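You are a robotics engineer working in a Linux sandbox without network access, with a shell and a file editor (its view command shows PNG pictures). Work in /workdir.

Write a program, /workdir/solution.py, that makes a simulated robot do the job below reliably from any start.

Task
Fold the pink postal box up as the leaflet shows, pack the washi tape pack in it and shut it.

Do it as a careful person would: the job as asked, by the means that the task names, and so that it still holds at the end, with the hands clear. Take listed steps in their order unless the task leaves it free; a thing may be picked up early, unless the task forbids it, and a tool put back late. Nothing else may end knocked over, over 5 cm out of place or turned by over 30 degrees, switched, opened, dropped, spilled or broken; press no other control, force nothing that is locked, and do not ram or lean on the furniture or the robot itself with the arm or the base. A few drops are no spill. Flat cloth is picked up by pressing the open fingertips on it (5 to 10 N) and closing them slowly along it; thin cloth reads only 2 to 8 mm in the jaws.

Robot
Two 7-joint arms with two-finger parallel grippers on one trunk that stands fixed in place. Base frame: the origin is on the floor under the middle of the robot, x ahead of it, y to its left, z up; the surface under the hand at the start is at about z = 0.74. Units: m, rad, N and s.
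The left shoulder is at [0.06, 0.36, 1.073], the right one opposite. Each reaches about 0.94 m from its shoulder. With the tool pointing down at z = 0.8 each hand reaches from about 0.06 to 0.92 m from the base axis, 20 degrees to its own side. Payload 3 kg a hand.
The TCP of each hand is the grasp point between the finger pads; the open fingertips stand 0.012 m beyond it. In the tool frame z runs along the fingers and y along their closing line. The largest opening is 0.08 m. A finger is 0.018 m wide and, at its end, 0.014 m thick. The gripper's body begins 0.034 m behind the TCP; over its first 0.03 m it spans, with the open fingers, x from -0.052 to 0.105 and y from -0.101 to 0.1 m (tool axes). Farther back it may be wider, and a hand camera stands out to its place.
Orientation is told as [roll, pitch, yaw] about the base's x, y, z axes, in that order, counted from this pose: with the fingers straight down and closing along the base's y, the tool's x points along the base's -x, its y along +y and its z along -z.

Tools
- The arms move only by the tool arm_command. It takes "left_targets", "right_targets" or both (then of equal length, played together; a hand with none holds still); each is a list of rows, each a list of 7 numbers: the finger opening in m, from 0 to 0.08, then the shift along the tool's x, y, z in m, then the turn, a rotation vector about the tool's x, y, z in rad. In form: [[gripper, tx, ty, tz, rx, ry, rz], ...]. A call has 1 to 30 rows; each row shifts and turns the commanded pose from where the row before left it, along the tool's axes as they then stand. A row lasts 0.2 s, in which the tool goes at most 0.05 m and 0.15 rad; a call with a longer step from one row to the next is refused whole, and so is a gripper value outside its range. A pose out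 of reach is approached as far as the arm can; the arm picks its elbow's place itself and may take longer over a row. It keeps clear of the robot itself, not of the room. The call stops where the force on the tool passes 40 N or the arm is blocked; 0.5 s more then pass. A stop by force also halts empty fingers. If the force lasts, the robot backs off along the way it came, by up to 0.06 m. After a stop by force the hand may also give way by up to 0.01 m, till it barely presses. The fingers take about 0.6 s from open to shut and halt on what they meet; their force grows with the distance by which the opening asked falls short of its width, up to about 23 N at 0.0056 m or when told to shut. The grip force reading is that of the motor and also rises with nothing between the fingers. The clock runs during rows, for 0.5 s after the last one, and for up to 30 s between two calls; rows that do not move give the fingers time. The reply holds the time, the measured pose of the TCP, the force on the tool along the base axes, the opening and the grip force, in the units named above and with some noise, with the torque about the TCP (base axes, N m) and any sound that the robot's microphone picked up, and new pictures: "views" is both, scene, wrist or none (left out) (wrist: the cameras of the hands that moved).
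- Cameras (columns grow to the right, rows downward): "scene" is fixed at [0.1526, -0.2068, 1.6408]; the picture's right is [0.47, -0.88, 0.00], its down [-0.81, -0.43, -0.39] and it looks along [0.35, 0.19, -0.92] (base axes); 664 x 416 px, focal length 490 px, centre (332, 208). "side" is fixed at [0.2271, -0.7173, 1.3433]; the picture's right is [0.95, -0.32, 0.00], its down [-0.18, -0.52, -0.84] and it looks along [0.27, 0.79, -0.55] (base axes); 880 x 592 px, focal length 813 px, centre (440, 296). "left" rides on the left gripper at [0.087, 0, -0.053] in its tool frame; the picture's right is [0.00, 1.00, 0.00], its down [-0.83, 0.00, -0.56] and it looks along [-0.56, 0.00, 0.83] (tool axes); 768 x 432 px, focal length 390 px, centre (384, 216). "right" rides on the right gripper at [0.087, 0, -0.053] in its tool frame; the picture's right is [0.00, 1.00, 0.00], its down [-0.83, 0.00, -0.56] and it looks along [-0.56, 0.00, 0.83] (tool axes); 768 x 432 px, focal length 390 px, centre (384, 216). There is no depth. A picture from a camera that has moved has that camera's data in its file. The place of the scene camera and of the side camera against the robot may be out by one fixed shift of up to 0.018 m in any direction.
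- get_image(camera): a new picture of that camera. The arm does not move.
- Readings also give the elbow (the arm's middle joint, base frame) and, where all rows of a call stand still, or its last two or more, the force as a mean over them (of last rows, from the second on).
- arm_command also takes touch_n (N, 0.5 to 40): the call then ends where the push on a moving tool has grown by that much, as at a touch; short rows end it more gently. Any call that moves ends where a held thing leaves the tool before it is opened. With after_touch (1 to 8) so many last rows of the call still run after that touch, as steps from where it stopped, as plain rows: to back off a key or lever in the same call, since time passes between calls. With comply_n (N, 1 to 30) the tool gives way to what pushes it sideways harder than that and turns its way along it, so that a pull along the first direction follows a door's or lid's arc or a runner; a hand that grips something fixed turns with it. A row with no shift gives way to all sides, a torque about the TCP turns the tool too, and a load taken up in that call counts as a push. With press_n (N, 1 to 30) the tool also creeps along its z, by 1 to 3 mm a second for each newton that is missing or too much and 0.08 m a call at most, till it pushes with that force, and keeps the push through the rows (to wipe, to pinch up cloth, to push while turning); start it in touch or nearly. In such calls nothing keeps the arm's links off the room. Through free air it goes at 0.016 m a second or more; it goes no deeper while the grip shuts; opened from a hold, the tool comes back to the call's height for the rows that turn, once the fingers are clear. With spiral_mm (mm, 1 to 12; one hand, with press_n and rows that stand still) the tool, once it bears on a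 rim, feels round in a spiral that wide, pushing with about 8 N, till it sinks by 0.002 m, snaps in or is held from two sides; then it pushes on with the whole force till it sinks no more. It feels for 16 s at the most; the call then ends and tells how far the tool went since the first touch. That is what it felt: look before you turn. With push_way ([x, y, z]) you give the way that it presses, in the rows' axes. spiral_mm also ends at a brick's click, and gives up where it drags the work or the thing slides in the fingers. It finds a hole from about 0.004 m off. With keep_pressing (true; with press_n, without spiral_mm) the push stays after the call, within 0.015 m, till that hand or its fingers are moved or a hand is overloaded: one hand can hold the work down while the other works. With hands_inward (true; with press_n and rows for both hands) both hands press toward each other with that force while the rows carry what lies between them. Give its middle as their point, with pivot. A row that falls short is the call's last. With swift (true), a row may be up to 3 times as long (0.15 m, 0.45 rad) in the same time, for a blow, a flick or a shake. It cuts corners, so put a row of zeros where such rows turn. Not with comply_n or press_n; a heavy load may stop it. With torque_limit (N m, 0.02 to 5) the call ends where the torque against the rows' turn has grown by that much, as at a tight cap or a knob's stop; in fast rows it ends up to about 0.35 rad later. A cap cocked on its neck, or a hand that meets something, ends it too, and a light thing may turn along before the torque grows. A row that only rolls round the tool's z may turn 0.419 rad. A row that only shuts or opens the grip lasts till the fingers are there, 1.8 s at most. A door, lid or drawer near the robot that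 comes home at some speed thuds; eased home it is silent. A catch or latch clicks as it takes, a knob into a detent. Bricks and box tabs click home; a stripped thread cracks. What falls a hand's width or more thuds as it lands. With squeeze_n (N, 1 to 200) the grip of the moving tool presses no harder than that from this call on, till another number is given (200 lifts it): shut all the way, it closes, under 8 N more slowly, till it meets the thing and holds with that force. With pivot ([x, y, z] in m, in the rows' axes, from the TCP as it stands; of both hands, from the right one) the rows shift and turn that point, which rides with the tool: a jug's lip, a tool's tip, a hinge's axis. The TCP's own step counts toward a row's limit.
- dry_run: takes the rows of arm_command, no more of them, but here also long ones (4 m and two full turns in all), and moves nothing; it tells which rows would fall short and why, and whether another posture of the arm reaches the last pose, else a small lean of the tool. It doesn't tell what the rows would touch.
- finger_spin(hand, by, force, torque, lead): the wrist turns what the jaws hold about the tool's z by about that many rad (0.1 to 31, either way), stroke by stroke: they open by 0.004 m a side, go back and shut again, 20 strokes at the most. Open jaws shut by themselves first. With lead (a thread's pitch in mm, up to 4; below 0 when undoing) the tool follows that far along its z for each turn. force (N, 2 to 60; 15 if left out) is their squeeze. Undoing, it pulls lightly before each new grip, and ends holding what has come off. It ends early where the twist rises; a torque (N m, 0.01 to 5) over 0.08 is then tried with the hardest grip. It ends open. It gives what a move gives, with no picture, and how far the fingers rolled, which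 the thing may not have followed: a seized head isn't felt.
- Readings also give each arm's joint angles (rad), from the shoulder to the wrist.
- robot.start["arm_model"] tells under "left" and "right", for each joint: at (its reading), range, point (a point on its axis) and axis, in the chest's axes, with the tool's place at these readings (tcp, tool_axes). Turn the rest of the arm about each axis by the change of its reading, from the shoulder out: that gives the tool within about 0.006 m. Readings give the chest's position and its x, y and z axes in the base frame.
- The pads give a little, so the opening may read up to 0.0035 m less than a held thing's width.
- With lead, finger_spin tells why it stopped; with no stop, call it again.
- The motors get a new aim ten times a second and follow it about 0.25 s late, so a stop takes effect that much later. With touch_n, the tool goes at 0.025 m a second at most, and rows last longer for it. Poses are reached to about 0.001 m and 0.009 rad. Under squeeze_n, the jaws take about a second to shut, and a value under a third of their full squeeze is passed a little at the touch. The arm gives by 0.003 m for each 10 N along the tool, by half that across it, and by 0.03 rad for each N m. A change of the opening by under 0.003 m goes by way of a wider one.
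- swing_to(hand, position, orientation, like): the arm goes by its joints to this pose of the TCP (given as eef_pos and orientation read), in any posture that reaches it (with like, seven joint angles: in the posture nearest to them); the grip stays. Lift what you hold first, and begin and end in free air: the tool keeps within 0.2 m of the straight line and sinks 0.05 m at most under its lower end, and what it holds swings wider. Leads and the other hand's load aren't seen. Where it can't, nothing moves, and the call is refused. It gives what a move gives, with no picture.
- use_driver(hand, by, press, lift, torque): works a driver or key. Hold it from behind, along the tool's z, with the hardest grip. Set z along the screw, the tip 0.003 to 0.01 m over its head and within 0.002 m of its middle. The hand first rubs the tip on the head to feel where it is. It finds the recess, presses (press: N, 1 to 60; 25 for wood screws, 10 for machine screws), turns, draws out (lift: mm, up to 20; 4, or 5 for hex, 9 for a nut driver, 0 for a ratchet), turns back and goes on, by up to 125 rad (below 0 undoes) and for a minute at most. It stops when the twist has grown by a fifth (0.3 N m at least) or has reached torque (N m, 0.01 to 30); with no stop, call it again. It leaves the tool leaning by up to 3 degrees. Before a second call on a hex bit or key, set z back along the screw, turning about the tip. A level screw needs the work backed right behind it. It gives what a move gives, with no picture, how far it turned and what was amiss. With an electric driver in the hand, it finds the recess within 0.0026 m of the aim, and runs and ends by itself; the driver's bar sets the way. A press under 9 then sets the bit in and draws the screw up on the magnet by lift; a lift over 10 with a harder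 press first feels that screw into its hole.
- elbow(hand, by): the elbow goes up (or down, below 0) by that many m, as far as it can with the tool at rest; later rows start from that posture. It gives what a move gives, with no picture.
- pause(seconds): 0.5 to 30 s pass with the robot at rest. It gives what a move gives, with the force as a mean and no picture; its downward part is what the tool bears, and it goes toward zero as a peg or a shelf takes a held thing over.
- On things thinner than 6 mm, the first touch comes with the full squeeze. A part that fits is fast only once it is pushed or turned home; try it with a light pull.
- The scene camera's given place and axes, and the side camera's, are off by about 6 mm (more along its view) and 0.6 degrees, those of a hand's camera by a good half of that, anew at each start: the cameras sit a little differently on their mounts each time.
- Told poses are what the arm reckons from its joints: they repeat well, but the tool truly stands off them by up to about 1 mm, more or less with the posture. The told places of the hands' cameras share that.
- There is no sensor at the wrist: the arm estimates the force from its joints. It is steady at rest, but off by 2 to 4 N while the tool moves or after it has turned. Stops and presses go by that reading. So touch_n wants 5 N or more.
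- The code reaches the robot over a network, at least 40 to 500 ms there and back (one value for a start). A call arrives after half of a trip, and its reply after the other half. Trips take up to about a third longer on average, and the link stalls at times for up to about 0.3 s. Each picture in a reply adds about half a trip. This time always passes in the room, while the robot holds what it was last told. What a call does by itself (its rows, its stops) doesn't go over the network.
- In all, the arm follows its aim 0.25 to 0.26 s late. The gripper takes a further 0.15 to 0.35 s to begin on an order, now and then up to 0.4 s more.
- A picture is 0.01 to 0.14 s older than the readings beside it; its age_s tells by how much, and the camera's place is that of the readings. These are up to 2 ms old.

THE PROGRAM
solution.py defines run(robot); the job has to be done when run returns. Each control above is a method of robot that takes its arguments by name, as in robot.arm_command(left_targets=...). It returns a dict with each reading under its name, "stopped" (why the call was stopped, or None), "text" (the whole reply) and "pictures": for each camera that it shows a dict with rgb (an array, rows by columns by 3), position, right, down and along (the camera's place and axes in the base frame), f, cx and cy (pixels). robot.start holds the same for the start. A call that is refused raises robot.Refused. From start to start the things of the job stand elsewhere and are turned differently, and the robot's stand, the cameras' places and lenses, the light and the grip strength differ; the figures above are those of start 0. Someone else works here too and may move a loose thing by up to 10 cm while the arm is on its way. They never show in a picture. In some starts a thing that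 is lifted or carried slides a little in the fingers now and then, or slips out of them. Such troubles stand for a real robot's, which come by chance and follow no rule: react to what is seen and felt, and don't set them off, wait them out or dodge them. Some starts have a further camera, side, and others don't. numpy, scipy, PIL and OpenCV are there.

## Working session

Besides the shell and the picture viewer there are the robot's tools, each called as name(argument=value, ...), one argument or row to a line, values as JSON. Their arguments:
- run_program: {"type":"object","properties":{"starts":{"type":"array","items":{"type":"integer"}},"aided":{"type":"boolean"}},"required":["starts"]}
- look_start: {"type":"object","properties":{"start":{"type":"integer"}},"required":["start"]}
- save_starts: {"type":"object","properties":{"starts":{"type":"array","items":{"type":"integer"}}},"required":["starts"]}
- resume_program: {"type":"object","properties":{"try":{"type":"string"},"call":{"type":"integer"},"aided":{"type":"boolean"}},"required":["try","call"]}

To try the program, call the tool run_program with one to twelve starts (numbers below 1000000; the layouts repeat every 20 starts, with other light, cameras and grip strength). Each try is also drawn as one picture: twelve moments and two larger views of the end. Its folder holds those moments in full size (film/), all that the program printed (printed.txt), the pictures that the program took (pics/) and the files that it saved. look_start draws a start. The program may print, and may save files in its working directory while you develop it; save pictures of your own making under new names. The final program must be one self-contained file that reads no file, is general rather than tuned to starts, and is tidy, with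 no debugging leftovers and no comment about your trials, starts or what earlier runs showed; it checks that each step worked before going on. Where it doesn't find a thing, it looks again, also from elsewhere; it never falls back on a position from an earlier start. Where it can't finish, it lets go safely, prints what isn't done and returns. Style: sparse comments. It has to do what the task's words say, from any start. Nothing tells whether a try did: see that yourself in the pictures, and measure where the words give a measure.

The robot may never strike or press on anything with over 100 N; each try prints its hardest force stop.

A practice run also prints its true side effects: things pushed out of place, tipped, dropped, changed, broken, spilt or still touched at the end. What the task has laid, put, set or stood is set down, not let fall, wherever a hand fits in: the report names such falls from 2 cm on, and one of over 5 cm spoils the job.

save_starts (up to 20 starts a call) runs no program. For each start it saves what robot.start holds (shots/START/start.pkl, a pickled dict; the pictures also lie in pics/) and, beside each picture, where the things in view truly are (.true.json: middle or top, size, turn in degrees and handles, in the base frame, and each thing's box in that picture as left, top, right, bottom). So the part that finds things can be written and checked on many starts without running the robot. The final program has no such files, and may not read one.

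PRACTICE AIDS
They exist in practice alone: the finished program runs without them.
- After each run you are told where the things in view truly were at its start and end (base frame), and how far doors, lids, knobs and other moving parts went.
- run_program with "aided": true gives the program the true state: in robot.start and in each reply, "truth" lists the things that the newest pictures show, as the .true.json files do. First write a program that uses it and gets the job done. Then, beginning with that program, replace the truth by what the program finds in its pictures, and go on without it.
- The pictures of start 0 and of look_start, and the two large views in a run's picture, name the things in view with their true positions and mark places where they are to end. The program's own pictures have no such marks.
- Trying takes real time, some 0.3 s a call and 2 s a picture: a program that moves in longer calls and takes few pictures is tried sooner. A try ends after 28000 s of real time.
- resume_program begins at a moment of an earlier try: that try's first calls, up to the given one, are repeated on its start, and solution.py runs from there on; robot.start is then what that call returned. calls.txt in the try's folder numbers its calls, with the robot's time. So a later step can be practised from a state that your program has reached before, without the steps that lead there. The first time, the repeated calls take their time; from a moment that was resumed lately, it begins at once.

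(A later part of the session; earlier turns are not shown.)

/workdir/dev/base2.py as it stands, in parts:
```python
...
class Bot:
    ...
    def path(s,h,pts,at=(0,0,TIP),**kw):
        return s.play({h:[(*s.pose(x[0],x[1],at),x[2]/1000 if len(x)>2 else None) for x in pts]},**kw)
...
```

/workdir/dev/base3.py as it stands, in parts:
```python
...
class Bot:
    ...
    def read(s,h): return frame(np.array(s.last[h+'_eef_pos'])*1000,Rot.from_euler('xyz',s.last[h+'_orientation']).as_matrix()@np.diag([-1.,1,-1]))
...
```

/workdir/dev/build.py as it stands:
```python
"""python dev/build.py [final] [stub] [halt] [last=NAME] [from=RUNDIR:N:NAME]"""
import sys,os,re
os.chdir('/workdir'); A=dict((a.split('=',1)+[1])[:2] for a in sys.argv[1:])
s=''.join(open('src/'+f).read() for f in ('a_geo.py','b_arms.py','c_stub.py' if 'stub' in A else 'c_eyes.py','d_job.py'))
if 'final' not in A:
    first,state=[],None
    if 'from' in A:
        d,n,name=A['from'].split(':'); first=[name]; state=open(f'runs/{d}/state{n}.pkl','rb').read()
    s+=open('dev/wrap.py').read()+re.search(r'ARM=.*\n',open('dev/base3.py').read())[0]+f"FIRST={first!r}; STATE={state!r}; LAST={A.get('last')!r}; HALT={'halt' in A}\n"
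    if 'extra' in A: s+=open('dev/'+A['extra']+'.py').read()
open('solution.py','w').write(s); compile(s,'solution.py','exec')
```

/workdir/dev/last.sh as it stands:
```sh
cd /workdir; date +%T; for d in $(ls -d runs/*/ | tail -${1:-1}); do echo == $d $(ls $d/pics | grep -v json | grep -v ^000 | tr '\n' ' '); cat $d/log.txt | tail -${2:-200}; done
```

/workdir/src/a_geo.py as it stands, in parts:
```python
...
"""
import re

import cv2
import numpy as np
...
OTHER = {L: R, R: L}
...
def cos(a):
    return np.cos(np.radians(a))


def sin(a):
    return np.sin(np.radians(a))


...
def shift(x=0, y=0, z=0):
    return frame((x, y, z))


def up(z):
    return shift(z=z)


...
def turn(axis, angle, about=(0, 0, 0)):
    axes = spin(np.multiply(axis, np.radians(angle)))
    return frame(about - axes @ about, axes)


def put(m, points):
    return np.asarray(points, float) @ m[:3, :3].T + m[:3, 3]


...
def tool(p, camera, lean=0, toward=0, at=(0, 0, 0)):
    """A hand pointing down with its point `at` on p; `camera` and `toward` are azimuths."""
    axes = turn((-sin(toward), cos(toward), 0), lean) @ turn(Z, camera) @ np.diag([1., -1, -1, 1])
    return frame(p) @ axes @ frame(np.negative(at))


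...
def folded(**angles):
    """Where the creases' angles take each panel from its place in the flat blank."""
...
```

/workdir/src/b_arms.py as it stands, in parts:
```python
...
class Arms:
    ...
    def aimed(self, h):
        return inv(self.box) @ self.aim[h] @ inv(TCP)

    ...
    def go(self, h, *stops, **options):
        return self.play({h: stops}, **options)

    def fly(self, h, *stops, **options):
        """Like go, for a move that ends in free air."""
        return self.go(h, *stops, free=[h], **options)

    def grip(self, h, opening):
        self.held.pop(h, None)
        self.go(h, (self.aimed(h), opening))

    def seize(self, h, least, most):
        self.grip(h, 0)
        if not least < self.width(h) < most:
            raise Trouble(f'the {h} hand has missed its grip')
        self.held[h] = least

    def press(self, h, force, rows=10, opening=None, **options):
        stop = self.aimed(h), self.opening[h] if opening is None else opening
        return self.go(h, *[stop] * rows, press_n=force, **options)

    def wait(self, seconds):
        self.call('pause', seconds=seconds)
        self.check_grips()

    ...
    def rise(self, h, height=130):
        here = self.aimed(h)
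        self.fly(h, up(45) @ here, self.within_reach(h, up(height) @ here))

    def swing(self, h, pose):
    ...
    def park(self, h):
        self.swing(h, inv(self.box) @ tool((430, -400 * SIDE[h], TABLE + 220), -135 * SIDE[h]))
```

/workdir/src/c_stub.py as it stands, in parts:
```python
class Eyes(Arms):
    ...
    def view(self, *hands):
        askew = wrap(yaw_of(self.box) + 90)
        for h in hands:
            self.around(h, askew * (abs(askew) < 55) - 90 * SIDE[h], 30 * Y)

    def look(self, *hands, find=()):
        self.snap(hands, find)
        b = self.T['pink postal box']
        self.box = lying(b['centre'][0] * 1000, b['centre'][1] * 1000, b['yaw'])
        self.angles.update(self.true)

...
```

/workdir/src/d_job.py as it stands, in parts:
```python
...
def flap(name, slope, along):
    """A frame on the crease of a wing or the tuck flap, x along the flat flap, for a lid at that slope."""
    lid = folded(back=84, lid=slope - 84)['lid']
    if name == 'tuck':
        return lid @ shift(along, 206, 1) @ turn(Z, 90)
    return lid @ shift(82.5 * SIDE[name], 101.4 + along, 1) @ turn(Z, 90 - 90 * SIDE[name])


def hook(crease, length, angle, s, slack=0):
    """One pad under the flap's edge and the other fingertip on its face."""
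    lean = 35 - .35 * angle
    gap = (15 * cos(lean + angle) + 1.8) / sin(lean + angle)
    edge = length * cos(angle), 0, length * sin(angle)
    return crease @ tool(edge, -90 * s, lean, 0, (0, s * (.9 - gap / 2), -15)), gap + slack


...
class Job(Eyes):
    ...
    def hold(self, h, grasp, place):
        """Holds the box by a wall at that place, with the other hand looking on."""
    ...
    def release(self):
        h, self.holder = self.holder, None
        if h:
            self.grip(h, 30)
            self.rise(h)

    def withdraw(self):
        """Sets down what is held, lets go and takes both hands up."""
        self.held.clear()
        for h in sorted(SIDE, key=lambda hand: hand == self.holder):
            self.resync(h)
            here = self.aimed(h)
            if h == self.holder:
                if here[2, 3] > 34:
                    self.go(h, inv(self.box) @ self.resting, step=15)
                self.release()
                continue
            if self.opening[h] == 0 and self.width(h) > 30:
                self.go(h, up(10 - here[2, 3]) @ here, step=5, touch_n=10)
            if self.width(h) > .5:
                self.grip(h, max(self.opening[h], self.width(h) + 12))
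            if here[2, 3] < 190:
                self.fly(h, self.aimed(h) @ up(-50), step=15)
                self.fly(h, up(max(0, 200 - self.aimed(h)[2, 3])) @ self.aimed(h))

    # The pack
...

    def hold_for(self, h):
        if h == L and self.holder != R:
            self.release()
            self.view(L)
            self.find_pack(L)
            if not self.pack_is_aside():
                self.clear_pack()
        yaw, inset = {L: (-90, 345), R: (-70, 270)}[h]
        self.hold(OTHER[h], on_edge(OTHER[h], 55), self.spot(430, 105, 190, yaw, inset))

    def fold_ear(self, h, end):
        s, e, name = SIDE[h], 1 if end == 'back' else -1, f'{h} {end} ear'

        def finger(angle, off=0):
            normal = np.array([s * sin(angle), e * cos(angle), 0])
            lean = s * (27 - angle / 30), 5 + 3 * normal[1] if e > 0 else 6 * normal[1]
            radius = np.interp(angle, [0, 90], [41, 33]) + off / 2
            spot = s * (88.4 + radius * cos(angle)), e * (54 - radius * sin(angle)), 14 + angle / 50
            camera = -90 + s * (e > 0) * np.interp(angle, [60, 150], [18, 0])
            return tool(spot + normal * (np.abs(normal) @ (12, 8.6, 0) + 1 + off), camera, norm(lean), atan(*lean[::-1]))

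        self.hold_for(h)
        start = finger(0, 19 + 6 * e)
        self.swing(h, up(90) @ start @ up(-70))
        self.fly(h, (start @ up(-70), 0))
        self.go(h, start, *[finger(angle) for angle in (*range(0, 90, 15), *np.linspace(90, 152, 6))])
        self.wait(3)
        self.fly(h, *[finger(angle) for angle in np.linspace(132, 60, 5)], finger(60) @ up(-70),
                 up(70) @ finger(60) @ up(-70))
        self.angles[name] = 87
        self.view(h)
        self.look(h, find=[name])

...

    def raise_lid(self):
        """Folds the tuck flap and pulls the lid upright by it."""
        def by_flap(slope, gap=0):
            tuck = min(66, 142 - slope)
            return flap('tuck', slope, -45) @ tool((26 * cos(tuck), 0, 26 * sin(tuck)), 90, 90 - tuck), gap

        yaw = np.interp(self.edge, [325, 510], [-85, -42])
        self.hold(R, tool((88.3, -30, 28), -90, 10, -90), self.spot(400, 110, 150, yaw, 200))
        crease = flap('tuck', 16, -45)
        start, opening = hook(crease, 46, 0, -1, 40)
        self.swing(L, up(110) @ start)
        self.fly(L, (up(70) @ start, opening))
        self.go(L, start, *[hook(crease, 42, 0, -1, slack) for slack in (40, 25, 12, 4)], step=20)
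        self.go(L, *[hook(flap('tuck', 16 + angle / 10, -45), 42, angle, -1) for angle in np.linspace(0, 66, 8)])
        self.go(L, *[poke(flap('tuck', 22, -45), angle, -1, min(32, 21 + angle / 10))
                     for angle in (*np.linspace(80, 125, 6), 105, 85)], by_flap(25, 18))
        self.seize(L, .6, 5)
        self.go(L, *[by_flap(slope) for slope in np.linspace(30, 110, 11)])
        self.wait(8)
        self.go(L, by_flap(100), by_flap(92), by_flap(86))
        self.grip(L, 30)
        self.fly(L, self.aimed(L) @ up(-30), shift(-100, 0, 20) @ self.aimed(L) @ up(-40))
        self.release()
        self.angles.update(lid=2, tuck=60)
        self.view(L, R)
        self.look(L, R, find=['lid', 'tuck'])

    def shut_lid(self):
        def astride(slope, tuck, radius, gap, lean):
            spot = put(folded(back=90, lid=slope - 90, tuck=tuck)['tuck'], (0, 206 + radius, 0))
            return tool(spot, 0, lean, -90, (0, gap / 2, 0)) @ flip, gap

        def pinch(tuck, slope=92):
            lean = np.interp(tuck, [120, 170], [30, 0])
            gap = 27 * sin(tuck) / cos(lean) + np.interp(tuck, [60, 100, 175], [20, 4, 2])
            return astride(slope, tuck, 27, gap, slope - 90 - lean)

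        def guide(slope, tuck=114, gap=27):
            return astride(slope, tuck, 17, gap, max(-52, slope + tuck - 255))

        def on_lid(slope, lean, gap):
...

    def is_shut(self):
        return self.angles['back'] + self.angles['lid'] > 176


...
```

```bash
cd /workdir && for d in runs/0[1-5]*; do s=$(grep -o " B=[-0-9]*\| back=[-0-9]*" $d/log.txt 2>/dev/null | sed 's/ B=\| back=/ /' | tr -d '\n'); [ -n "$s" ] && echo $d $s | cut -c1-170; done; for d in runs/06[0-5]*; do echo $d $(grep -o " back=[-0-9]*" $d/log.txt | sed 's/ back=/ /' | tr -d '\n'); done; sed -n '/STEP folding the back/,/STEP folding the right/p' runs/065_start0/log.txt | cut -c1-260; grep -n "HAND\s*=" -A8 dev/sim.py | cut -c1-400; grep -n "FING\s*=" dev/sim.py | cut -c1-400
```

```text
runs/019_start10 2 4
runs/020_start16 -1 -1 -1 -1 -1 -1 30 30 7 7 7
runs/021_start16 -1 -1 -1 -1 31 31 7 7 7 7 8 17 17 8 8 7 7 7 7 7 7 7
runs/022_start16 20 20 2 2 2 2 4 30 30 40 40 56 56 51 33 33 33 28 25 25
runs/026_start16 10 0
runs/027_start16 2 7 11 127 78 64
runs/028_start16 65 92 67 65 63
runs/029_start16 65 93 63 58 60
runs/031_start16 2 4 13 94 143 146 78 75 87 76 75 77
runs/032_start16 75 77 79 80 77
runs/033_start16 2 22 102 147 153 89 84 82 75
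runs/034_start16 92 82 78 80
runs/035_start16 81 82
runs/036_start16 80 82
runs/037_start16 80 82 83
runs/038_start16 84
runs/039_start16 84 92
runs/040_start16 91 89 92
runs/041_start16 84 92 89
runs/042_start16 84 92
runs/043_start16 84 88 85 89 90
runs/044_start16 84 89 85
runs/045_start16 91
runs/046_start16 91
runs/047_start16 91
runs/048_start16 91
runs/049_start16 91
runs/050_start16 91
runs/060_start16
runs/061_start16 2 147 154 89 84 82 80 76 73 76 83 81 83 85 89
runs/062_start0 2 148 154 90 84 81 79
runs/062_start11 2 147 153 90 84 81 79 82 80 82
runs/062_start14 2 147 154 89 84 81 78 82 79 81 84 86 84
runs/062_start5 2 148 154 90 84 82 80 78
runs/063_start11 82
runs/064_start0
runs/064_start11
runs/064_start5
runs/065_start0 2 147 152 88 84 80 78 82 79 82 84
runs/065_start11 2 147 153 90 83 81 78 82 84
runs/065_start5 2 148 154 90 84 81 79 82 84 92 86 91
STEP folding the back wall 78 {'box': [353.0, -46.0, -89.0], 'edge': 275, 'end': 225, 'holder': None, 'locked': set()}
  79:138 hover+3 swing_to |[0 0 1] 0/0
  83:141 hold+6 l[16 -53 27] e[-1.7 0.2 -0.6] F[0 -1 0] g40.0 |[0 0 1] 0/0
  84:142 hold+7 l[17 -53 28] e[0.1 -0.1 -0.2] F[0 0 0] g1.8 |[0 0 1] 0/0 front=90
  85:144 carry+4 l[13 -37 28] e[-0.1 0.0 -0.1] F[0 0 1] g1.8 |[-1 17 1] -3/0
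  88:148 fold_back+22 swing_to |[0 0 1] 0/0
  89:150 fold_back+23 l[16 -48 137] e[-0.6 0.2 -0.2] F[0 0 -3] g1.8 r[112 156 80] e[-0.6 0.4 0.6] F[-2 0 2] g70.1 |[-1 -3 91] 0/22 front=78
  90:152 fold_back+25 r[81 156 32] e[0.5 0.2 0.1] F[-3 0 2] g70.1 |[0 -4 91] 0/22
  91:155 fold_back+27 l[17 -53 48] e[0.4 0.2 0.4] F[0 -1 -1] g1.8 r[101 132 131] e[0.4 -0.4 0.0] F[1 2 0] g70.1 |[0 -3 40] 0/21 back=2 front=110
  92:157 fold_back+30 r[101 149 104] e[-0.5 -0.2 0.1] F[-2 0 0] g4.5 |[0 -3 40] 0/20
  93:158 fold_back+31 r[101 149 104] e[-0.5 -0.3 0.0] F[-2 0 1] g1.6 |[0 -2 39] 0/19 lid=5 front=108
  94:163 pleat+8 l[17 -60 28] e[0.0 -1.0 0.6] F[-1 -5 0] g1.8 r[102 60 68] e[0.4 3.8 4.8] F[1 8 12] g1.9 |[0 -1 2] 0/0 lbe=-6 lid=-106 back=147 rbe=-6 front=78
  95:193 fold_back+33 pause l[17 -59 28] e[0.0 -0.3 0.4] F[0 -2 -1] g1.8 r[102 57 66] e[0.0 0.8 2.2] F[1 2 6] g1.8 |[0 0 1] 0/0 lbe=-28 lid=-110 back=152 rbe=-28
  96:196 pleat+8 l[17 -57 28] e[0.1 -0.3 0.4] F[1 -1 1] g1.8 r[102 106 86] e[0.3 0.0 0.0] F[0 0 1] g1.6 |[1 0 1] 0/0 lid=-52 back=88 rbe=-13 front=83
  97:196 fold_back+35 l[17 -54 28] e[0.3 -0.5 0.2] F[3 -1 0] g1.8 |[1 0 1] 0/0 front=90
  98:198 fold_back+36 r[102 106 86] e[0.3 -0.1 0.1] F[-1 0 1] g50.5 |[0 0 1] 0/0 lid=-57 back=84
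  99:200 fold_back+37 r[162 106 166] e[0.1 -0.6 0.3] F[-1 1 1] g50.5 |[0 0 1] 0/0 lbe=-13
  100:204 view+3 swing_to |[0 0 1] 0/0
STEP folding the right back ear in 102 {'box': [370.0, -45.0, -92.0], 'edge': 275, 'end': 225, 'holder': 'left', 'locked': set()}
8:HAND={'body':cube((-22,22),(-100,100),(-46,))+cube((-31,31),(-102,102),(-60,-105)),
9-      'blk':cube((-52,-25),(-22,22),(-58,-95)),'cam':cube((70,105),(-18,18),(-48,-80)),
10-      'strut':cube((80,92),(-7,7),(-70,))+cube((25,40),(-7,7),(-118,)),'l7':cyl(46,-105,-200)}
11-FING=cube((-8.6,8.6),(0,13),(0,))+cube((-10.5,10.5),(0,26.4),(-42,-52))
12-def seg(a,b,c,d):
13-    t=np.linspace(0,1,12)[:,None]; return np.linalg.norm((a+(b-a)*t)[:,None]-(c+(d-c)*t)[None],axis=2).min()
14-class Arm:
15-    def __init__(s,m):
16-        s.q0=np.array(m['at']); s.q=s.q0.copy(); s.lim=np.array(m['range']); o=np.array([0,0,1072.8])
11:FING=cube((-8.6,8.6),(0,13),(0,))+cube((-10.5,10.5),(0,26.4),(-42,-52))
```

```bash
cd /workdir && python - <<'E'
s=open('src/d_job.py').read()
a=s.index('    def raise_lid(self):'); b=s.index('    def is_shut(self):')
s=s[:a]+'''    def raise_lid(self):
        """Takes the tuck flap, squares the back wall through the lid, folds the flap and pulls the lid upright."""
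        def by_flap(slope, tuck, push=5):
            edge = 26 * cos(tuck), 0, 26 * sin(tuck)
            return shift(0, -push) @ flap('tuck', slope, -45) @ tool(edge, 90, 90 - tuck)

        yaw = np.interp(self.edge, [325, 510], [-85, -42])
        self.hold(R, tool((88.3, -33, 32), -90, 20, -90), self.spot(400, 110, 150, yaw, 200))
        crease = flap('tuck', 16, -45)
        start, opening = hook(crease, 46, 0, -1, 40)
        self.swing(L, up(110) @ start)
        self.fly(L, (up(70) @ start, opening))
        self.go(L, start, *[hook(crease, 42, 0, -1, slack) for slack in (40, 25, 12, 4)], step=20)
        self.go(L, *[hook(flap('tuck', 16 + angle / 10, -45), 42, angle, -1) for angle in np.linspace(0, 57, 7)])
        self.go(L, (by_flap(22, 70, 0), 5))
        self.seize(L, .6, 5)
        self.go(L, by_flap(20, 80, 16), by_flap(20, 80, 16), step=4)
        self.go(L, *[by_flap(20, tuck) for tuck in np.linspace(85, 122, 6)])
        self.wait(2)
        self.go(L, *[by_flap(slope, 142 - slope) for slope in np.linspace(26, 106, 11)])
        self.wait(8)
        self.go(L, *[by_flap(slope, 142 - slope) for slope in (99, 92, 86)])
        self.grip(L, 30)
        self.fly(L, self.aimed(L) @ up(-30), shift(-100, 0, 20) @ self.aimed(L) @ up(-40))
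        self.release()
        self.angles.update(back=90, lid=-4, tuck=60)
        self.view(L, R)
        self.look(L, R, find=['lid', 'tuck'])

    def shut_lid(self):
        def astride(slope, tuck, radius=22):
            """One fingertip on the tuck flap and the other as far down the lid."""
            half = 90 - max(tuck, 126) / 2
            spot = put(folded(back=90, lid=slope - 90, tuck=tuck)['tuck'], (0, 206 + radius, 0))
            gap = radius * sin(tuck) / cos(half) + np.interp(tuck, [60, 100], [20, 1.6])
            return tool(spot, 0, slope - half - 90, -90, (0, gap / 2, 0)) @ flip, gap

        def on_lid(slope, lean, gap):
            spot = put(folded(back=90, lid=slope - 90)['lid'], (0, 184, 0))
            return tool(spot, 0, lean, -90, (0, -gap / 2, 0)) @ flip, gap

        h = L if norm(put(self.box, 215 * Y)[:2] - self.chains[L].points[0, :2]) < 790 else R
        flip = turn(Z, 180 * (h == L))
        self.park(OTHER[h])
        self.grip(h, 44)
        self.look(h, find=['lid', 'tuck'])
        slope, tuck = self.angles['back'] + self.angles['lid'], self.angles['tuck']
        start = astride(slope, tuck - 25, 27)
        self.swing(h, up(110) @ start[0])
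        self.fly(h, start)
        self.go(h, *[astride(slope + 4 * t, tuck + (126 - tuck) * t, 27 - 5 * t) for t in np.linspace(0, 1, 9)])
        # Held past square, the flap comes down behind the front wall, and its spring then keeps the lid shut.
        self.go(h, *[astride(angle, 126) for angle in np.linspace(slope + 8, 130, 7)])
        self.go(h, *[astride(angle, 126) for angle in (136, 142, 148, 153)])
        self.go(h, *[astride(angle, 126) for angle in (157, 160, 163)])
        self.go(h, on_lid(163, 38, 25), on_lid(164, 29, 30), on_lid(165, 21, 40), on_lid(167, 13, 52), on_lid(170, 6, 55))
        self.go(h, *[on_lid(angle, 3, 55) for angle in (174, 177, 180, 182)])
        self.go(h, *[on_lid(182, -4, gap) for gap in (40, 25, 10, 0)])
        self.press(h, 8, 5)
        self.wait(5)
        self.fly(h, up(10) @ self.aimed(h), up(130) @ self.aimed(h))
        self.angles.update(back=90, lid=90, tuck=90)
        self.view(L, R)
        self.wait(3)
        self.look(L, R, find=['lid'])

'''+s[b:]
open('src/d_job.py','w').write(s)
E
python dev/build.py stub halt "from=065_start0:281:folding the tuck" last=shut
```

```text
(no output)
```

resume_program(
  try="065_start0",
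  call=281,
  aided=true,
)

```text
start 0: the program ran to its end; ended at 536 s after 19 calls; force stops 0; side effects: post box flap is still touched; post box right side is still touched; post box right inner is still touched; picture: runs/068_start0/film.png
truly, at the start (base frame, m): pink postal box middle [0.399, -0.103, 0.741], turned -75.0 degrees; washi tape pack middle [0.577, 0.136, 0.75], turned 153.0 degrees; pink postal box inside top [0.403, -0.102, 0.742], turned -75.0 degrees; pink postal box left lid wing middle [0.525, 0.034, 0.741], turned to 0.0 degrees (shut 90.0, open 0.0); pink postal box left back ear middle [0.445, 0.024, 0.741], turned to 0.0 degrees (shut 90.0, open 0.0); letter peg middle [0.53, -0.45, 0.767], turned -90.0 degrees; pink postal box left inner wall middle [0.357, 0.059, 0.741], turned to 0.0 degrees (shut 90.0, open 0.0); letter peg middle [0.475, -0.45, 0.767], turned -90.0 degrees; pink postal box left wall top middle [0.364, 0.034, 0.741], turned to 0.0 degrees (shut 90.0, open 0.0); pink postal box left outer wall middle [0.37, 0.009, 0.741], turned to 0.0 degrees (shut 90.0, open 0.0); letter rack middle [0.475, -0.45, 0.75], turned -90.0 degrees; letter peg middle [0.42, -0.45, 0.767], turned -90.0 degrees; pink postal box lid middle [0.548, -0.064, 0.741], turned to -0.0 degrees (shut 90.0, open 0.0); pink postal box tuck flap middle [0.619, -0.046, 0.741], turned to -0.0 degrees (shut 90.0, open 0.0); pink postal box back wall middle [0.474, -0.083, 0.741], turned to -0.0 degrees (shut 90.0, open 0.0); pink postal box right inner wall middle [0.441, -0.264, 0.741], turned to 0.0 degrees (shut 90.0, open 0.0)
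truly, at the end (base frame, m): pink postal box middle [0.402, -0.039, 0.741], turned -85.0 degrees; washi tape pack middle [0.4, -0.04, 0.752], turned 95.0 degrees; pink postal box inside top [0.406, -0.039, 0.742], turned -85.0 degrees; pink postal box right front ear middle [0.379, -0.13, 0.764], turned to 89.5 degrees (shut 90.0, open 0.0); pink postal box right wall top middle [0.409, -0.127, 0.79], turned to 88.2 degrees (shut 90.0, open 0.0); pink postal box right inner wall middle [0.409, -0.125, 0.766], turned to 92.3 degrees (shut 90.0, open 0.0); pink postal box right outer wall middle [0.41, -0.13, 0.766], turned to 89.5 degrees (shut 90.0, open 0.0); pink postal box tuck flap middle [0.553, -0.026, 0.865], turned to 44.6 degrees (shut 90.0, open 0.0); pink postal box right back ear middle [0.442, -0.125, 0.766], turned to 89.4 degrees (shut 90.0, open 0.0); pink postal box left lid wing middle [0.49, 0.05, 0.833], turned to 94.7 degrees (shut 90.0, open 0.0); pink postal box lid middle [0.504, -0.03, 0.817], turned to -52.1 degrees (shut 90.0, open 0.0); pink postal box front wall middle [0.349, -0.043, 0.765], turned to 89.7 degrees (shut 90.0, open 0.0); pink postal box back wall middle [0.458, -0.034, 0.765], turned to 84.2 degrees (shut 90.0, open 0.0); pink postal box right lid wing middle [0.504, -0.112, 0.833], turned to 93.3 degrees (shut 90.0, open 0.0); pink postal box left back ear middle [0.428, 0.052, 0.766], turned to 89.4 degrees (shut 90.0, open 0.0); pink postal box left wall top middle [0.395, 0.05, 0.789], turned to 87.0 degrees (shut 90.0, open 0.0)
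truly, parts that move: pink postal box left lid wing turns from 90 (shut) to 0 (open) degrees: 0 at the start, -0.1 to 162.1 on the way, 94.7 at the end; pink postal box left back ear turns from 90 (shut) to 0 (open) degrees: 0 at the start, -35 to 150.9 on the way, 89.4 at the end; pink postal box left inner wall turns from 90 (shut) to 0 (open) degrees: 0 at the start, 0 to 108.4 on the way, 92.1 at the end; pink postal box left wall top turns from 90 (shut) to 0 (open) degrees: 0 at the start, 0 to 88.7 on the way, 87 at the end; pink postal box left outer wall turns from 90 (shut) to 0 (open) degrees: 0 at the start, -0.6 to 90.5 on the way, 89.4 at the end; pink postal box lid turns from 90 (shut) to 0 (open) degrees: -0 at the start, -111.6 to 5.1 on the way, -52.1 at the end; pink postal box tuck flap turns from 90 (shut) to 0 (open) degrees: -0 at the start, -0 to 59.7 on the way, 44.6 at the end; pink postal box back wall turns from 90 (shut) to 0 (open) degrees: -0 at the start, -0.1 to 154.1 on the way, 84.2 at the end
```

```bash
cd /workdir && sh dev/last.sh 1 200 | cut -c1-250 | head -50
```

```text
03:31:13
== runs/068_start0/ 322_left.png 325_scene.png 326_left.png 327_right.png 332_scene.png 333_left.png 341_side.png
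STEP folding the tuck flap 281 {'box': [429.0, -120.0, -90.0], 'edge': 275, 'end': 225, 'holder': None, 'locked': {'right', 'left'}}
  282:502 view+3 swing_to |[-1 -3 1] -1/0 lw=95 lbe=89 lI=92 lT=87 lO=89 lid=-70 back=85 rI=91 rbe=89 rT=88 rw=93 rO=89 rfe=90 front=90 lfe=90
  283:506 hover+3 swing_to |[-1 -3 1] -1/0
  287:510 hold+6 r[88 -33 32] e[0.2 0.1 -0.5] F[-1 0 -1] g39.9 |[0 0 1] 0/0
  288:512 hold+7 r[88 -33 32] e[-0.8 -0.4 -0.2] F[0 1 0] g6.5 |[-1 0 1] 0/0
  289:513 carry+4 r[12 -51 32] e[-0.7 -0.1 0.6] F[0 0 -1] g6.5 |[-80 -26 1] 6/0
  290:516 view+3 swing_to |[-1 1 1] 0/0
  293:519 raise_lid+10 swing_to |[0 0 1] 0/0
  294:520 raise_lid+11 l[-45 188 150] e[-0.2 -0.1 0.4] F[1 2 0] g64.3 |[1 0 1] 0/0
  295:524 raise_lid+12 l[-46 184 79] e[-0.6 0.0 0.6] F[1 1 -2] g28.3 |[0 0 1] 0/0
  296:526 raise_lid+13 l[-45 162 114] e[0.2 -1.2 0.6] F[2 1 2] g7.9 |[0 0 1] 0/0 lid=-63 tuck=55 !!stopped in row 7 (left hand): the held thing left the tool; the commanded pose is now the measured one
  297:529 raise_lid+13 l[-44 161 112] e[1.2 -1.9 -1.0] F[2 -3 -1] g5.8 |[0 1 1] 0/0 tuck=60
  298:530 raise_lid+14 l[-45 152 112] e[0.0 -2.3 -1.8] F[2 -3 0] g6.5 |[0 1 1] 0/0 lid=-52 tuck=45 !!stopped in row 1 (left hand): the held thing left the tool; the commanded pose is now the measured one
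  299:536 raise_lid+15 l[-45 152 112] e[0.0 0.2 -0.1] F[3 -2 0] g6.5 |[0 1 1] 0/0
TROUBLE the left hand has missed its grip
```

```bash
cd /workdir && python - <<'E'
s=open('src/d_job.py').read()
a=s.index("        crease = flap('tuck', 16, -45)"); b=s.index("        self.go(L, by_flap(20, 80, 16)")
s=s[:a]+'''        self.swing(L, up(110) @ scoop(3, 160)[0])
        self.fly(L, (up(70) @ scoop(3, 160)[0], 64), scoop(3, 160))
        self.go(L, scoop(4, 145), scoop(6), scoop(15), scoop(25), scoop(35, gap=40), scoop(45, gap=24),
                (by_flap(50, 10, 0), 12), step=15)
        self.seize(L, .6, 5)
        self.go(L, *[by_flap(50 - 30 * t, 10 + 70 * t, 0) for t in np.linspace(0, 1, 7)])
'''+s[b:]
s=s.replace('''        yaw = np.interp(self.edge, [325, 510], [-85, -42])
''','''        def scoop(slope, radius=130, gap=64):
            return tool((-45, 57 + radius * cos(slope), 49 + radius * sin(slope)), 180, 30, 90, (0, gap / 2, 0)), gap

        yaw = np.interp(self.edge, [325, 510], [-85, -42])
''')
open('src/d_job.py','w').write(s)
E
python dev/build.py stub halt "from=065_start0:281:folding the tuck" last=shut; python - <<'E'
import sys; sys.path.insert(0,'/workdir')
from solution import *
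np.set_printoptions(precision=2,suppress=True)
print(tool((-45, 57 + 130 * cos(52), 49 + 130 * sin(52)), 180, 30, 90, (0, 1, 0)))
print(flap('tuck', 50, -45) @ tool((26*cos(10),0,26*sin(10)), 90, 80))
E
```

```text
[[ -1.     0.    -0.   -45.  ]
 [  0.     0.87  -0.5  136.17]
 [ -0.    -0.5   -0.87 151.94]
 [  0.     0.     0.     1.  ]]
[[ -1.     0.    -0.   -45.  ]
 [  0.     0.87  -0.5  138.74]
 [  0.    -0.5   -0.87 151.28]
 [  0.     0.     0.     1.  ]]
```

resume_program(
  try="065_start0",
  call=281,
  aided=true,
)

```text
start 0: the program ran to its end; ended at 600 s after 53 calls; force stops 0; side effects: none; picture: runs/069_start0/film.png
truly, at the start (base frame, m): pink postal box middle [0.399, -0.103, 0.741], turned -75.0 degrees; washi tape pack middle [0.577, 0.136, 0.75], turned 153.0 degrees; pink postal box inside top [0.403, -0.102, 0.742], turned -75.0 degrees; pink postal box left lid wing middle [0.525, 0.034, 0.741], turned to 0.0 degrees (shut 90.0, open 0.0); pink postal box left back ear middle [0.445, 0.024, 0.741], turned to 0.0 degrees (shut 90.0, open 0.0); letter peg middle [0.53, -0.45, 0.767], turned -90.0 degrees; pink postal box left inner wall middle [0.357, 0.059, 0.741], turned to 0.0 degrees (shut 90.0, open 0.0); letter peg middle [0.475, -0.45, 0.767], turned -90.0 degrees; pink postal box left wall top middle [0.364, 0.034, 0.741], turned to 0.0 degrees (shut 90.0, open 0.0); pink postal box left outer wall middle [0.37, 0.009, 0.741], turned to 0.0 degrees (shut 90.0, open 0.0); letter rack middle [0.475, -0.45, 0.75], turned -90.0 degrees; letter peg middle [0.42, -0.45, 0.767], turned -90.0 degrees; pink postal box lid middle [0.548, -0.064, 0.741], turned to -0.0 degrees (shut 90.0, open 0.0);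 pink postal box tuck flap middle [0.619, -0.046, 0.741], turned to -0.0 degrees (shut 90.0, open 0.0); pink postal box back wall middle [0.474, -0.083, 0.741], turned to -0.0 degrees (shut 90.0, open 0.0); pink postal box right inner wall middle [0.441, -0.264, 0.741], turned to 0.0 degrees (shut 90.0, open 0.0)
truly, at the end (base frame, m): pink postal box middle [0.416, -0.036, 0.741], turned -83.0 degrees; washi tape pack middle [0.416, -0.036, 0.752], turned 97.0 degrees; pink postal box inside top [0.42, -0.035, 0.742], turned -83.0 degrees; pink postal box left wall top middle [0.404, 0.052, 0.789], turned to 86.9 degrees (shut 90.0, open 0.0); pink postal box right wall top middle [0.427, -0.124, 0.789], turned to 87.6 degrees (shut 90.0, open 0.0); pink postal box left outer wall middle [0.404, 0.055, 0.765], turned to 89.4 degrees (shut 90.0, open 0.0); pink postal box left lid wing middle [0.406, 0.045, 0.769], turned to 94.6 degrees (shut 90.0, open 0.0); pink postal box right outer wall middle [0.427, -0.126, 0.765], turned to 89.5 degrees (shut 90.0, open 0.0); pink postal box left inner wall middle [0.405, 0.05, 0.766], turned to 92.2 degrees (shut 90.0, open 0.0); pink postal box right lid wing middle [0.427, -0.116, 0.769], turned to 93.2 degrees (shut 90.0, open 0.0); pink postal box lid middle [0.418, -0.035, 0.787], turned to 93.2 degrees (shut 90.0, open 0.0); pink postal box back wall middle [0.469, -0.029, 0.765], turned to 89.1 degrees (shut 90.0, open 0.0); pink postal box tuck flap middle [0.365, -0.042, 0.764], turned to 86.0 degrees (shut 90.0, open 0.0); pink postal box front wall middle [0.363, -0.042, 0.765], turned to 89.6 degrees (shut 90.0, open 0.0); letter peg middle [0.475, -0.45, 0.767], turned -90.0 degrees; letter peg middle [0.53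, -0.45, 0.767], turned -90.0 degrees
truly, parts that move: pink postal box left lid wing turns from 90 (shut) to 0 (open) degrees: 0 at the start, 0 to 94.7 on the way, 94.6 at the end; pink postal box left back ear turns from 90 (shut) to 0 (open) degrees: 0 at the start, 0 to 89.5 on the way, 89.5 at the end; pink postal box left inner wall turns from 90 (shut) to 0 (open) degrees: 0 at the start, 0 to 92.2 on the way, 92.2 at the end; pink postal box left wall top turns from 90 (shut) to 0 (open) degrees: 0 at the start, 0 to 87 on the way, 86.9 at the end; pink postal box left outer wall turns from 90 (shut) to 0 (open) degrees: 0 at the start, 0 to 89.4 on the way, 89.4 at the end; pink postal box lid turns from 90 (shut) to 0 (open) degrees: -0 at the start, -70.8 to 93.2 on the way, 93.2 at the end; pink postal box tuck flap turns from 90 (shut) to 0 (open) degrees: -0 at the start, -0 to 123 on the way, 86 at the end; pink postal box back wall turns from 90 (shut) to 0 (open) degrees: -0 at the start, -0 to 91.6 on the way, 89.1 at the end
```

```bash
cd /workdir && sh dev/last.sh 1 200 | cut -c1-250 | head -60
```

```text
03:33:21
== runs/069_start0/ 323_left.png 326_scene.png 327_left.png 328_right.png 333_scene.png 334_left.png 353_scene.png 354_left.png 355_right.png 358_scene.png 359_left.png 376_scene.png 377_left.png 378_right.png
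STEP folding the tuck flap 281 {'box': [429.0, -120.0, -90.0], 'edge': 275, 'end': 225, 'holder': None, 'locked': {'right', 'left'}}
  282:502 view+3 swing_to |[-1 -3 1] -1/0 lw=95 lbe=89 lI=92 lT=87 lO=89 lid=-70 back=85 rI=91 rbe=89 rT=88 rw=93 rO=89 rfe=90 front=90 lfe=90
  283:506 hover+3 swing_to |[-1 -3 1] -1/0
  287:510 hold+6 r[88 -33 32] e[-0.3 0.0 0.0] F[-1 0 -1] g39.9 |[0 0 1] 0/0
  288:512 hold+7 r[87 -34 32] e[-1.1 -0.6 -0.1] F[0 0 0] g6.5 |[-1 1 1] 0/0
  289:513 carry+4 r[12 -51 33] e[-0.8 -0.4 0.9] F[0 0 -1] g6.5 |[-80 -26 1] 6/0
  290:516 view+3 swing_to |[-1 1 1] 0/0
  293:519 raise_lid+11 swing_to |[0 0 1] 0/0
  294:520 raise_lid+12 l[-46 189 73] e[-0.6 -0.2 0.0] F[1 2 0] g64.3 |[0 0 1] 0/0
  295:524 raise_lid+13 l[-45 139 153] e[0.3 -0.1 1.2] F[-1 0 -2] g12.2 |[0 0 2] 0/0 lid=-35
  296:525 raise_lid+15 l[-45 139 152] e[0.3 -0.2 0.5] F[0 0 -1] g1.5 |[0 0 2] 0/0 tuck=10
  297:527 raise_lid+16 l[-44 153 110] e[0.6 0.3 0.4] F[0 -2 2] g1.5 |[0 0 1] 0/0 lid=-65 tuck=79
  298:528 raise_lid+17 l[-46 140 113] e[-1.0 3.7 2.6] F[-2 6 1] g1.5 |[0 -3 1] 1/0 lid=-71 back=92
  299:530 raise_lid+18 l[-44 132 101] e[0.8 0.6 0.8] F[3 -3 3] g1.5 |[0 0 1] 0/0 tuck=122 back=89
  300:533 raise_lid+19 pause l[-44 132 101] e[1.0 0.2 0.9] F[1 -2 2] g1.5 r[88 -34 32] e[-0.6 -0.2 0.2] F[0 0 -1] g6.5 |[0 0 1] 0/0
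  301:536 raise_lid+20 l[-44 4 166] e[0.6 0.1 0.9] F[1 -1 5] g1.5 |[0 -1 1] 0/0 lid=16 tuck=38
  302:544 raise_lid+21 pause l[-44 4 166] e[0.6 0.0 0.7] F[1 0 5] g1.5 r[88 -35 32] e[-0.9 -0.7 0.2] F[0 0 -1] g6.5 |[-1 -1 1] 0/0
  303:546 raise_lid+22 l[-45 41 169] e[0.3 0.5 0.5] F[3 -2 3] g1.5 |[-1 -1 1] 0/0 lid=-4 tuck=57
  304:547 raise_lid+23 l[-45 41 169] e[0.3 0.4 0.5] F[2 -2 3] g30.4 |[0 0 1] 0/0
  305:548 raise_lid+24 l[-144 9 214] e[1.1 0.0 0.5] F[0 -2 1] g30.4 |[0 0 1] 0/0
  306:550 release+3 r[88 -35 32] e[-0.9 -0.6 0.3] F[0 0 0] g30.4 |[0 0 1] 0/0
  307:551 rise+2 r[89 -34 162] e[-0.1 0.1 0.2] F[0 0 -1] g30.4 |[0 0 1] 0/0
  308:555 view+3 swing_to |[0 0 1] 0/0
  309:561 view+3 swing_to |[0 0 1] 0/0
STEP shutting the lid 312 {'box': [401.0, -39.0, -85.0], 'edge': 275, 'end': 225, 'holder': None, 'locked': {'right', 'left'}}
  313:564 shut_lid+14 swing_to |[0 0 1] 0/0
  314:565 shut_lid+15 l[-200 30 216] e[0.0 0.0 0.0] F[2 -1 0] g44.5 |[0 0 1] 0/0
  317:568 shut_lid+19 swing_to |[0 0 1] 0/0
  318:569 shut_lid+20 l[0 65 168] e[-0.3 -0.6 0.1] F[0 0 -2] g36.4 |[0 0 1] 0/0
  319:572 shut_lid+21 l[1 46 138] e[0.9 0.2 1.1] F[0 -1 2] g22.1 |[-1 1 1] 0/0 lid=2 tuck=123
  320:574 shut_lid+23 l[1 -9 110] e[0.7 0.2 -0.1] F[0 -2 2] g22.3 |[0 2 1] 0/0 lid=42 tuck=120
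  321:576 shut_lid+24 l[1 -28 81] e[0.9 0.3 -0.1] F[-1 -2 2] g22.2 |[0 5 1] 0/0 lid=66 tuck=112
  322:578 shut_lid+25 l[0 -33 65] e[0.4 0.0 -0.7] F[0 -1 0] g21.1 |[0 13 1] 0/0 lid=79 tuck=97
  323:579 shut_lid+26 l[0 -54 61] e[0.3 1.0 -0.4] F[0 0 1] g55.2 |[0 13 1] 0/0 lid=82
  324:581 shut_lid+27 l[1 -56 45] e[0.7 0.5 -0.5] F[3 0 1] g55.2 |[0 12 1] 0/0 lid=93 tuck=86
  325:582 shut_lid+28 l[1 -29 47] e[0.5 0.4 0.1] F[1 -2 1] g0.0 |[-2 15 1] 2/0
  326:584 shut_lid+29 l[0 -29 46] e[0.1 0.3 -0.8] F[-2 -2 7] g0.0 |[-2 15 1] 2/0
  327:590 shut_lid+30 pause l[0 -29 46] e[0.1 0.1 0.1] F[-1 -2 6] g0.0 r[362 -2 221] e[-0.3 0.0 0.1] F[1 1 -1] g30.4 |[-2 15 1] 2/0
  328:591 shut_lid+31 l[0 -28 173] e[-0.3 0.7 -3.0] F[1 0 0] g0.0 |[-2 15 1] 2/0
  329:593 view+3 swing_to |[-2 15 1] 2/0
  330:595 view+3 swing_to |[-2 15 1] 2/0
  331:599 shut_lid+34 pause l[-200 30 215] e[0.2 0.1 -0.1] F[0 -1 0] g0.0 r[200 30 215] e[0.3 0.0 0.0] F[4 1 -1] g30.4 |[-2 15 1] 2/0
```

```bash
cd /workdir && python - <<'E'
s=open('src/d_job.py').read()
a=s.index("    def shut_lid"); b=s.index("    def is_shut")
t=s[a:b]
t=t.replace("def astride(slope, tuck, radius=22)","def astride(slope, tuck=135, radius=22)").replace("            half = 90 - max(tuck, 126) / 2\n","").replace("cos(half)","cos(22.5)").replace("slope - half - 90","slope - 112.5").replace("(126 - tuck)","(135 - tuck)")
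i=t.index("        self.go(h, *[astride(angle, 126) for angle in np.linspace"); k=t.index("        self.fly(h, up(10)")
t=t[:i]+'''        self.go(h, *[astride(angle) for angle in np.linspace(slope + 8, 155, 10)])
        self.go(h, astride(159), astride(163))
        self.go(h, *[on_lid(*stop) for stop in ((163, 42, 22), (163, 35, 26), (164, 28, 31), (165, 21, 40),
                                                (167, 13, 52), (170, 6, 56), (175, 3, 56), (180, 3, 56))])
        self.wait(5)
'''+t[k:]
open('src/d_job.py','w').write(s[:a]+t+s[b:])
E
python dev/build.py stub halt "from=069_start0:312:shut" last=shut; tail -3 runs/069_start0/calls.txt | cut -c1-100;  head -3 runs/069_start0/calls.txt | cut -c1-100
```

```text
332 599.1 s get_image
333 599.4 s get_image
334 599.6 s get_image
1 2.2 s swing_to
2 4.2 s swing_to
3 4.3 s get_image
```

resume_program(
  try="069_start0",
  call=312,
  aided=true,
)

```text
start 0: the program ran to its end; ended at 593 s after 18 calls; force stops 0; side effects: none; picture: runs/070_start0/film.png
truly, at the start (base frame, m): pink postal box middle [0.399, -0.103, 0.741], turned -75.0 degrees; washi tape pack middle [0.577, 0.136, 0.75], turned 153.0 degrees; pink postal box inside top [0.403, -0.102, 0.742], turned -75.0 degrees; pink postal box left lid wing middle [0.525, 0.034, 0.741], turned to 0.0 degrees (shut 90.0, open 0.0); pink postal box left back ear middle [0.445, 0.024, 0.741], turned to 0.0 degrees (shut 90.0, open 0.0); letter peg middle [0.53, -0.45, 0.767], turned -90.0 degrees; pink postal box left inner wall middle [0.357, 0.059, 0.741], turned to 0.0 degrees (shut 90.0, open 0.0); letter peg middle [0.475, -0.45, 0.767], turned -90.0 degrees; pink postal box left wall top middle [0.364, 0.034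, 0.741], turned to 0.0 degrees (shut 90.0, open 0.0); pink postal box left outer wall middle [0.37, 0.009, 0.741], turned to 0.0 degrees (shut 90.0, open 0.0); letter rack middle [0.475, -0.45, 0.75], turned -90.0 degrees; letter peg middle [0.42, -0.45, 0.767], turned -90.0 degrees; pink postal box lid middle [0.548, -0.064, 0.741], turned to -0.0 degrees (shut 90.0, open 0.0); pink postal box tuck flap middle [0.619, -0.046, 0.741], turned to -0.0 degrees (shut 90.0, open 0.0); pink postal box back wall middle [0.474, -0.083, 0.741], turned to -0.0 degrees (shut 90.0, open 0.0); pink postal box right inner wall middle [0.441, -0.264, 0.741], turned to 0.0 degrees (shut 90.0, open 0.0)
truly, at the end (base frame, m): pink postal box middle [0.401, -0.039, 0.741], turned -87.0 degrees; washi tape pack middle [0.399, -0.04, 0.752], turned 93.0 degrees; pink postal box inside top [0.405, -0.039, 0.742], turned -87.0 degrees; pink postal box left wall top middle [0.396, 0.05, 0.789], turned to 86.9 degrees (shut 90.0, open 0.0); pink postal box right wall top middle [0.406, -0.127, 0.789], turned to 87.7 degrees (shut 90.0, open 0.0); pink postal box left lid wing middle [0.396, 0.042, 0.772], turned to 94.6 degrees (shut 90.0, open 0.0); pink postal box right lid wing middle [0.405, -0.12, 0.772], turned to 93.2 degrees (shut 90.0, open 0.0); pink postal box left outer wall middle [0.396, 0.052, 0.765], turned to 89.4 degrees (shut 90.0, open 0.0); pink postal box right outer wall middle [0.406, -0.13, 0.765], turned to 89.5 degrees (shut 90.0, open 0.0); pink postal box left inner wall middle [0.396, 0.047, 0.766], turned to 92.2 degrees (shut 90.0, open 0.0); pink postal box right inner wall middle [0.406, -0.125, 0.766], turned to 92.6 degrees (shut 90.0, open 0.0);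 pink postal box lid middle [0.403, -0.039, 0.789], turned to 90.5 degrees (shut 90.0, open 0.0); pink postal box back wall middle [0.455, -0.036, 0.765], turned to 89.0 degrees (shut 90.0, open 0.0); pink postal box tuck flap middle [0.35, -0.042, 0.769], turned to 88.7 degrees (shut 90.0, open 0.0); letter peg middle [0.475, -0.45, 0.767], turned -90.0 degrees; pink postal box front wall middle [0.347, -0.042, 0.765], turned to 89.6 degrees (shut 90.0, open 0.0)
truly, parts that move: pink postal box left lid wing turns from 90 (shut) to 0 (open) degrees: 0 at the start, 0 to 94.7 on the way, 94.6 at the end; pink postal box left back ear turns from 90 (shut) to 0 (open) degrees: 0 at the start, 0 to 89.5 on the way, 89.5 at the end; pink postal box left inner wall turns from 90 (shut) to 0 (open) degrees: 0 at the start, 0 to 92.2 on the way, 92.2 at the end; pink postal box left wall top turns from 90 (shut) to 0 (open) degrees: 0 at the start, 0 to 87 on the way, 86.9 at the end; pink postal box left outer wall turns from 90 (shut) to 0 (open) degrees: 0 at the start, 0 to 89.4 on the way, 89.4 at the end; pink postal box lid turns from 90 (shut) to 0 (open) degrees: -0 at the start, -70.8 to 90.6 on the way, 90.5 at the end; pink postal box tuck flap turns from 90 (shut) to 0 (open) degrees: -0 at the start, -0 to 131.8 on the way, 88.7 at the end; pink postal box back wall turns from 90 (shut) to 0 (open) degrees: -0 at the start, -0 to 91.6 on the way, 89 at the end
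```

```bash
cd /workdir && sh dev/last.sh 1 200 | cut -c1-250 | head -60
```

```text
03:34:49
== runs/070_start0/ 357_right.png 360_scene.png 361_left.png 373_scene.png 374_left.png 375_right.png
STEP shutting the lid 312 {'box': [401.0, -39.0, -85.0], 'edge': 275, 'end': 225, 'holder': None, 'locked': {'right', 'left'}}
  313:563 shut_lid+13 swing_to |[0 0 1] 0/0 lw=95 lbe=90 lI=92 lT=87 lO=89 lid=-4 tuck=57 back=89 rI=93 rbe=90 rT=88 rw=93 rO=90 rfe=90 front=90 lfe=90
  314:564 shut_lid+14 l[-200 30 215] e[-0.3 0.1 -0.2] F[1 -1 0] g44.5 |[0 0 1] 0/0
  317:568 shut_lid+18 swing_to |[0 0 1] 0/0
  318:569 shut_lid+19 l[0 66 169] e[0.2 -0.2 -0.2] F[0 0 0] g35.5 |[0 0 1] 0/0
  319:571 shut_lid+20 l[0 47 136] e[0.4 -0.1 1.0] F[3 -1 1] g18.7 |[-1 0 1] 0/0 lid=1 tuck=132
  320:574 shut_lid+22 l[0 -27 79] e[-0.1 0.8 0.9] F[0 -2 2] g19.2 |[-1 2 1] 0/0 lid=66 tuck=129
  321:575 shut_lid+23 l[1 -31 68] e[0.7 0.4 1.1] F[1 -2 3] g19.2 |[0 2 1] 0/0 lid=74
  322:577 shut_lid+24 l[0 -57 49] e[-0.1 0.5 0.6] F[0 -2 0] g55.9 |[0 0 1] -2/0 lid=91 tuck=89
  323:583 shut_lid+26 pause l[0 -57 49] e[-0.1 0.4 0.6] F[1 -1 0] g55.9 r[362 -3 220] e[-0.5 0.4 -0.1] F[1 0 0] g30.4 |[0 0 1] -2/0
  324:585 shut_lid+27 l[0 -57 179] e[-0.1 -0.1 0.2] F[2 -2 0] g55.9 |[0 0 1] -2/0
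  325:587 view+3 swing_to |[0 0 1] -2/0
  326:589 view+3 swing_to |[0 0 1] -2/0
  327:592 shut_lid+30 pause l[-200 30 216] e[0.0 0.3 0.1] F[0 0 1] g55.9 r[200 30 215] e[0.1 0.0 0.1] F[3 2 -2] g30.4 |[0 0 1] -2/0
```

```bash
cd /workdir && python - <<'E'
s=open('src/d_job.py').read()
s=s.replace('''    def hold_for(self, h):
''','''    def hold_for(self, h, inset=345):
''').replace("{L: (-90, 345), R: (-70, 270)}","{L: (-90, inset), R: (-70, 270)}")
s=s.replace('''        self.hold_for(h)
        start, opening = hook(crease(), 44''','''        self.hold_for(h, 265)
        start, opening = hook(crease(), 44''')
s=s.replace('''                self.fly(h, self.aimed(h) @ up(-50), step=15)
                self.fly(h, up(max(0, 200 - self.aimed(h)[2, 3])) @ self.aimed(h))
''','''                with suppress(Trouble):
                    self.fly(h, self.aimed(h) @ up(-50), step=15)
                with suppress(Trouble):
                    self.rise(h, max(45, 200 - self.aimed(h)[2, 3]))
''')
open('src/d_job.py','w').write(s)
s=open('src/a_geo.py').read().replace("import re\n","import re\nfrom contextlib import suppress\n"); open('src/a_geo.py','w').write(s)
E
python dev/build.py stub
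```

```text
(no output)
```

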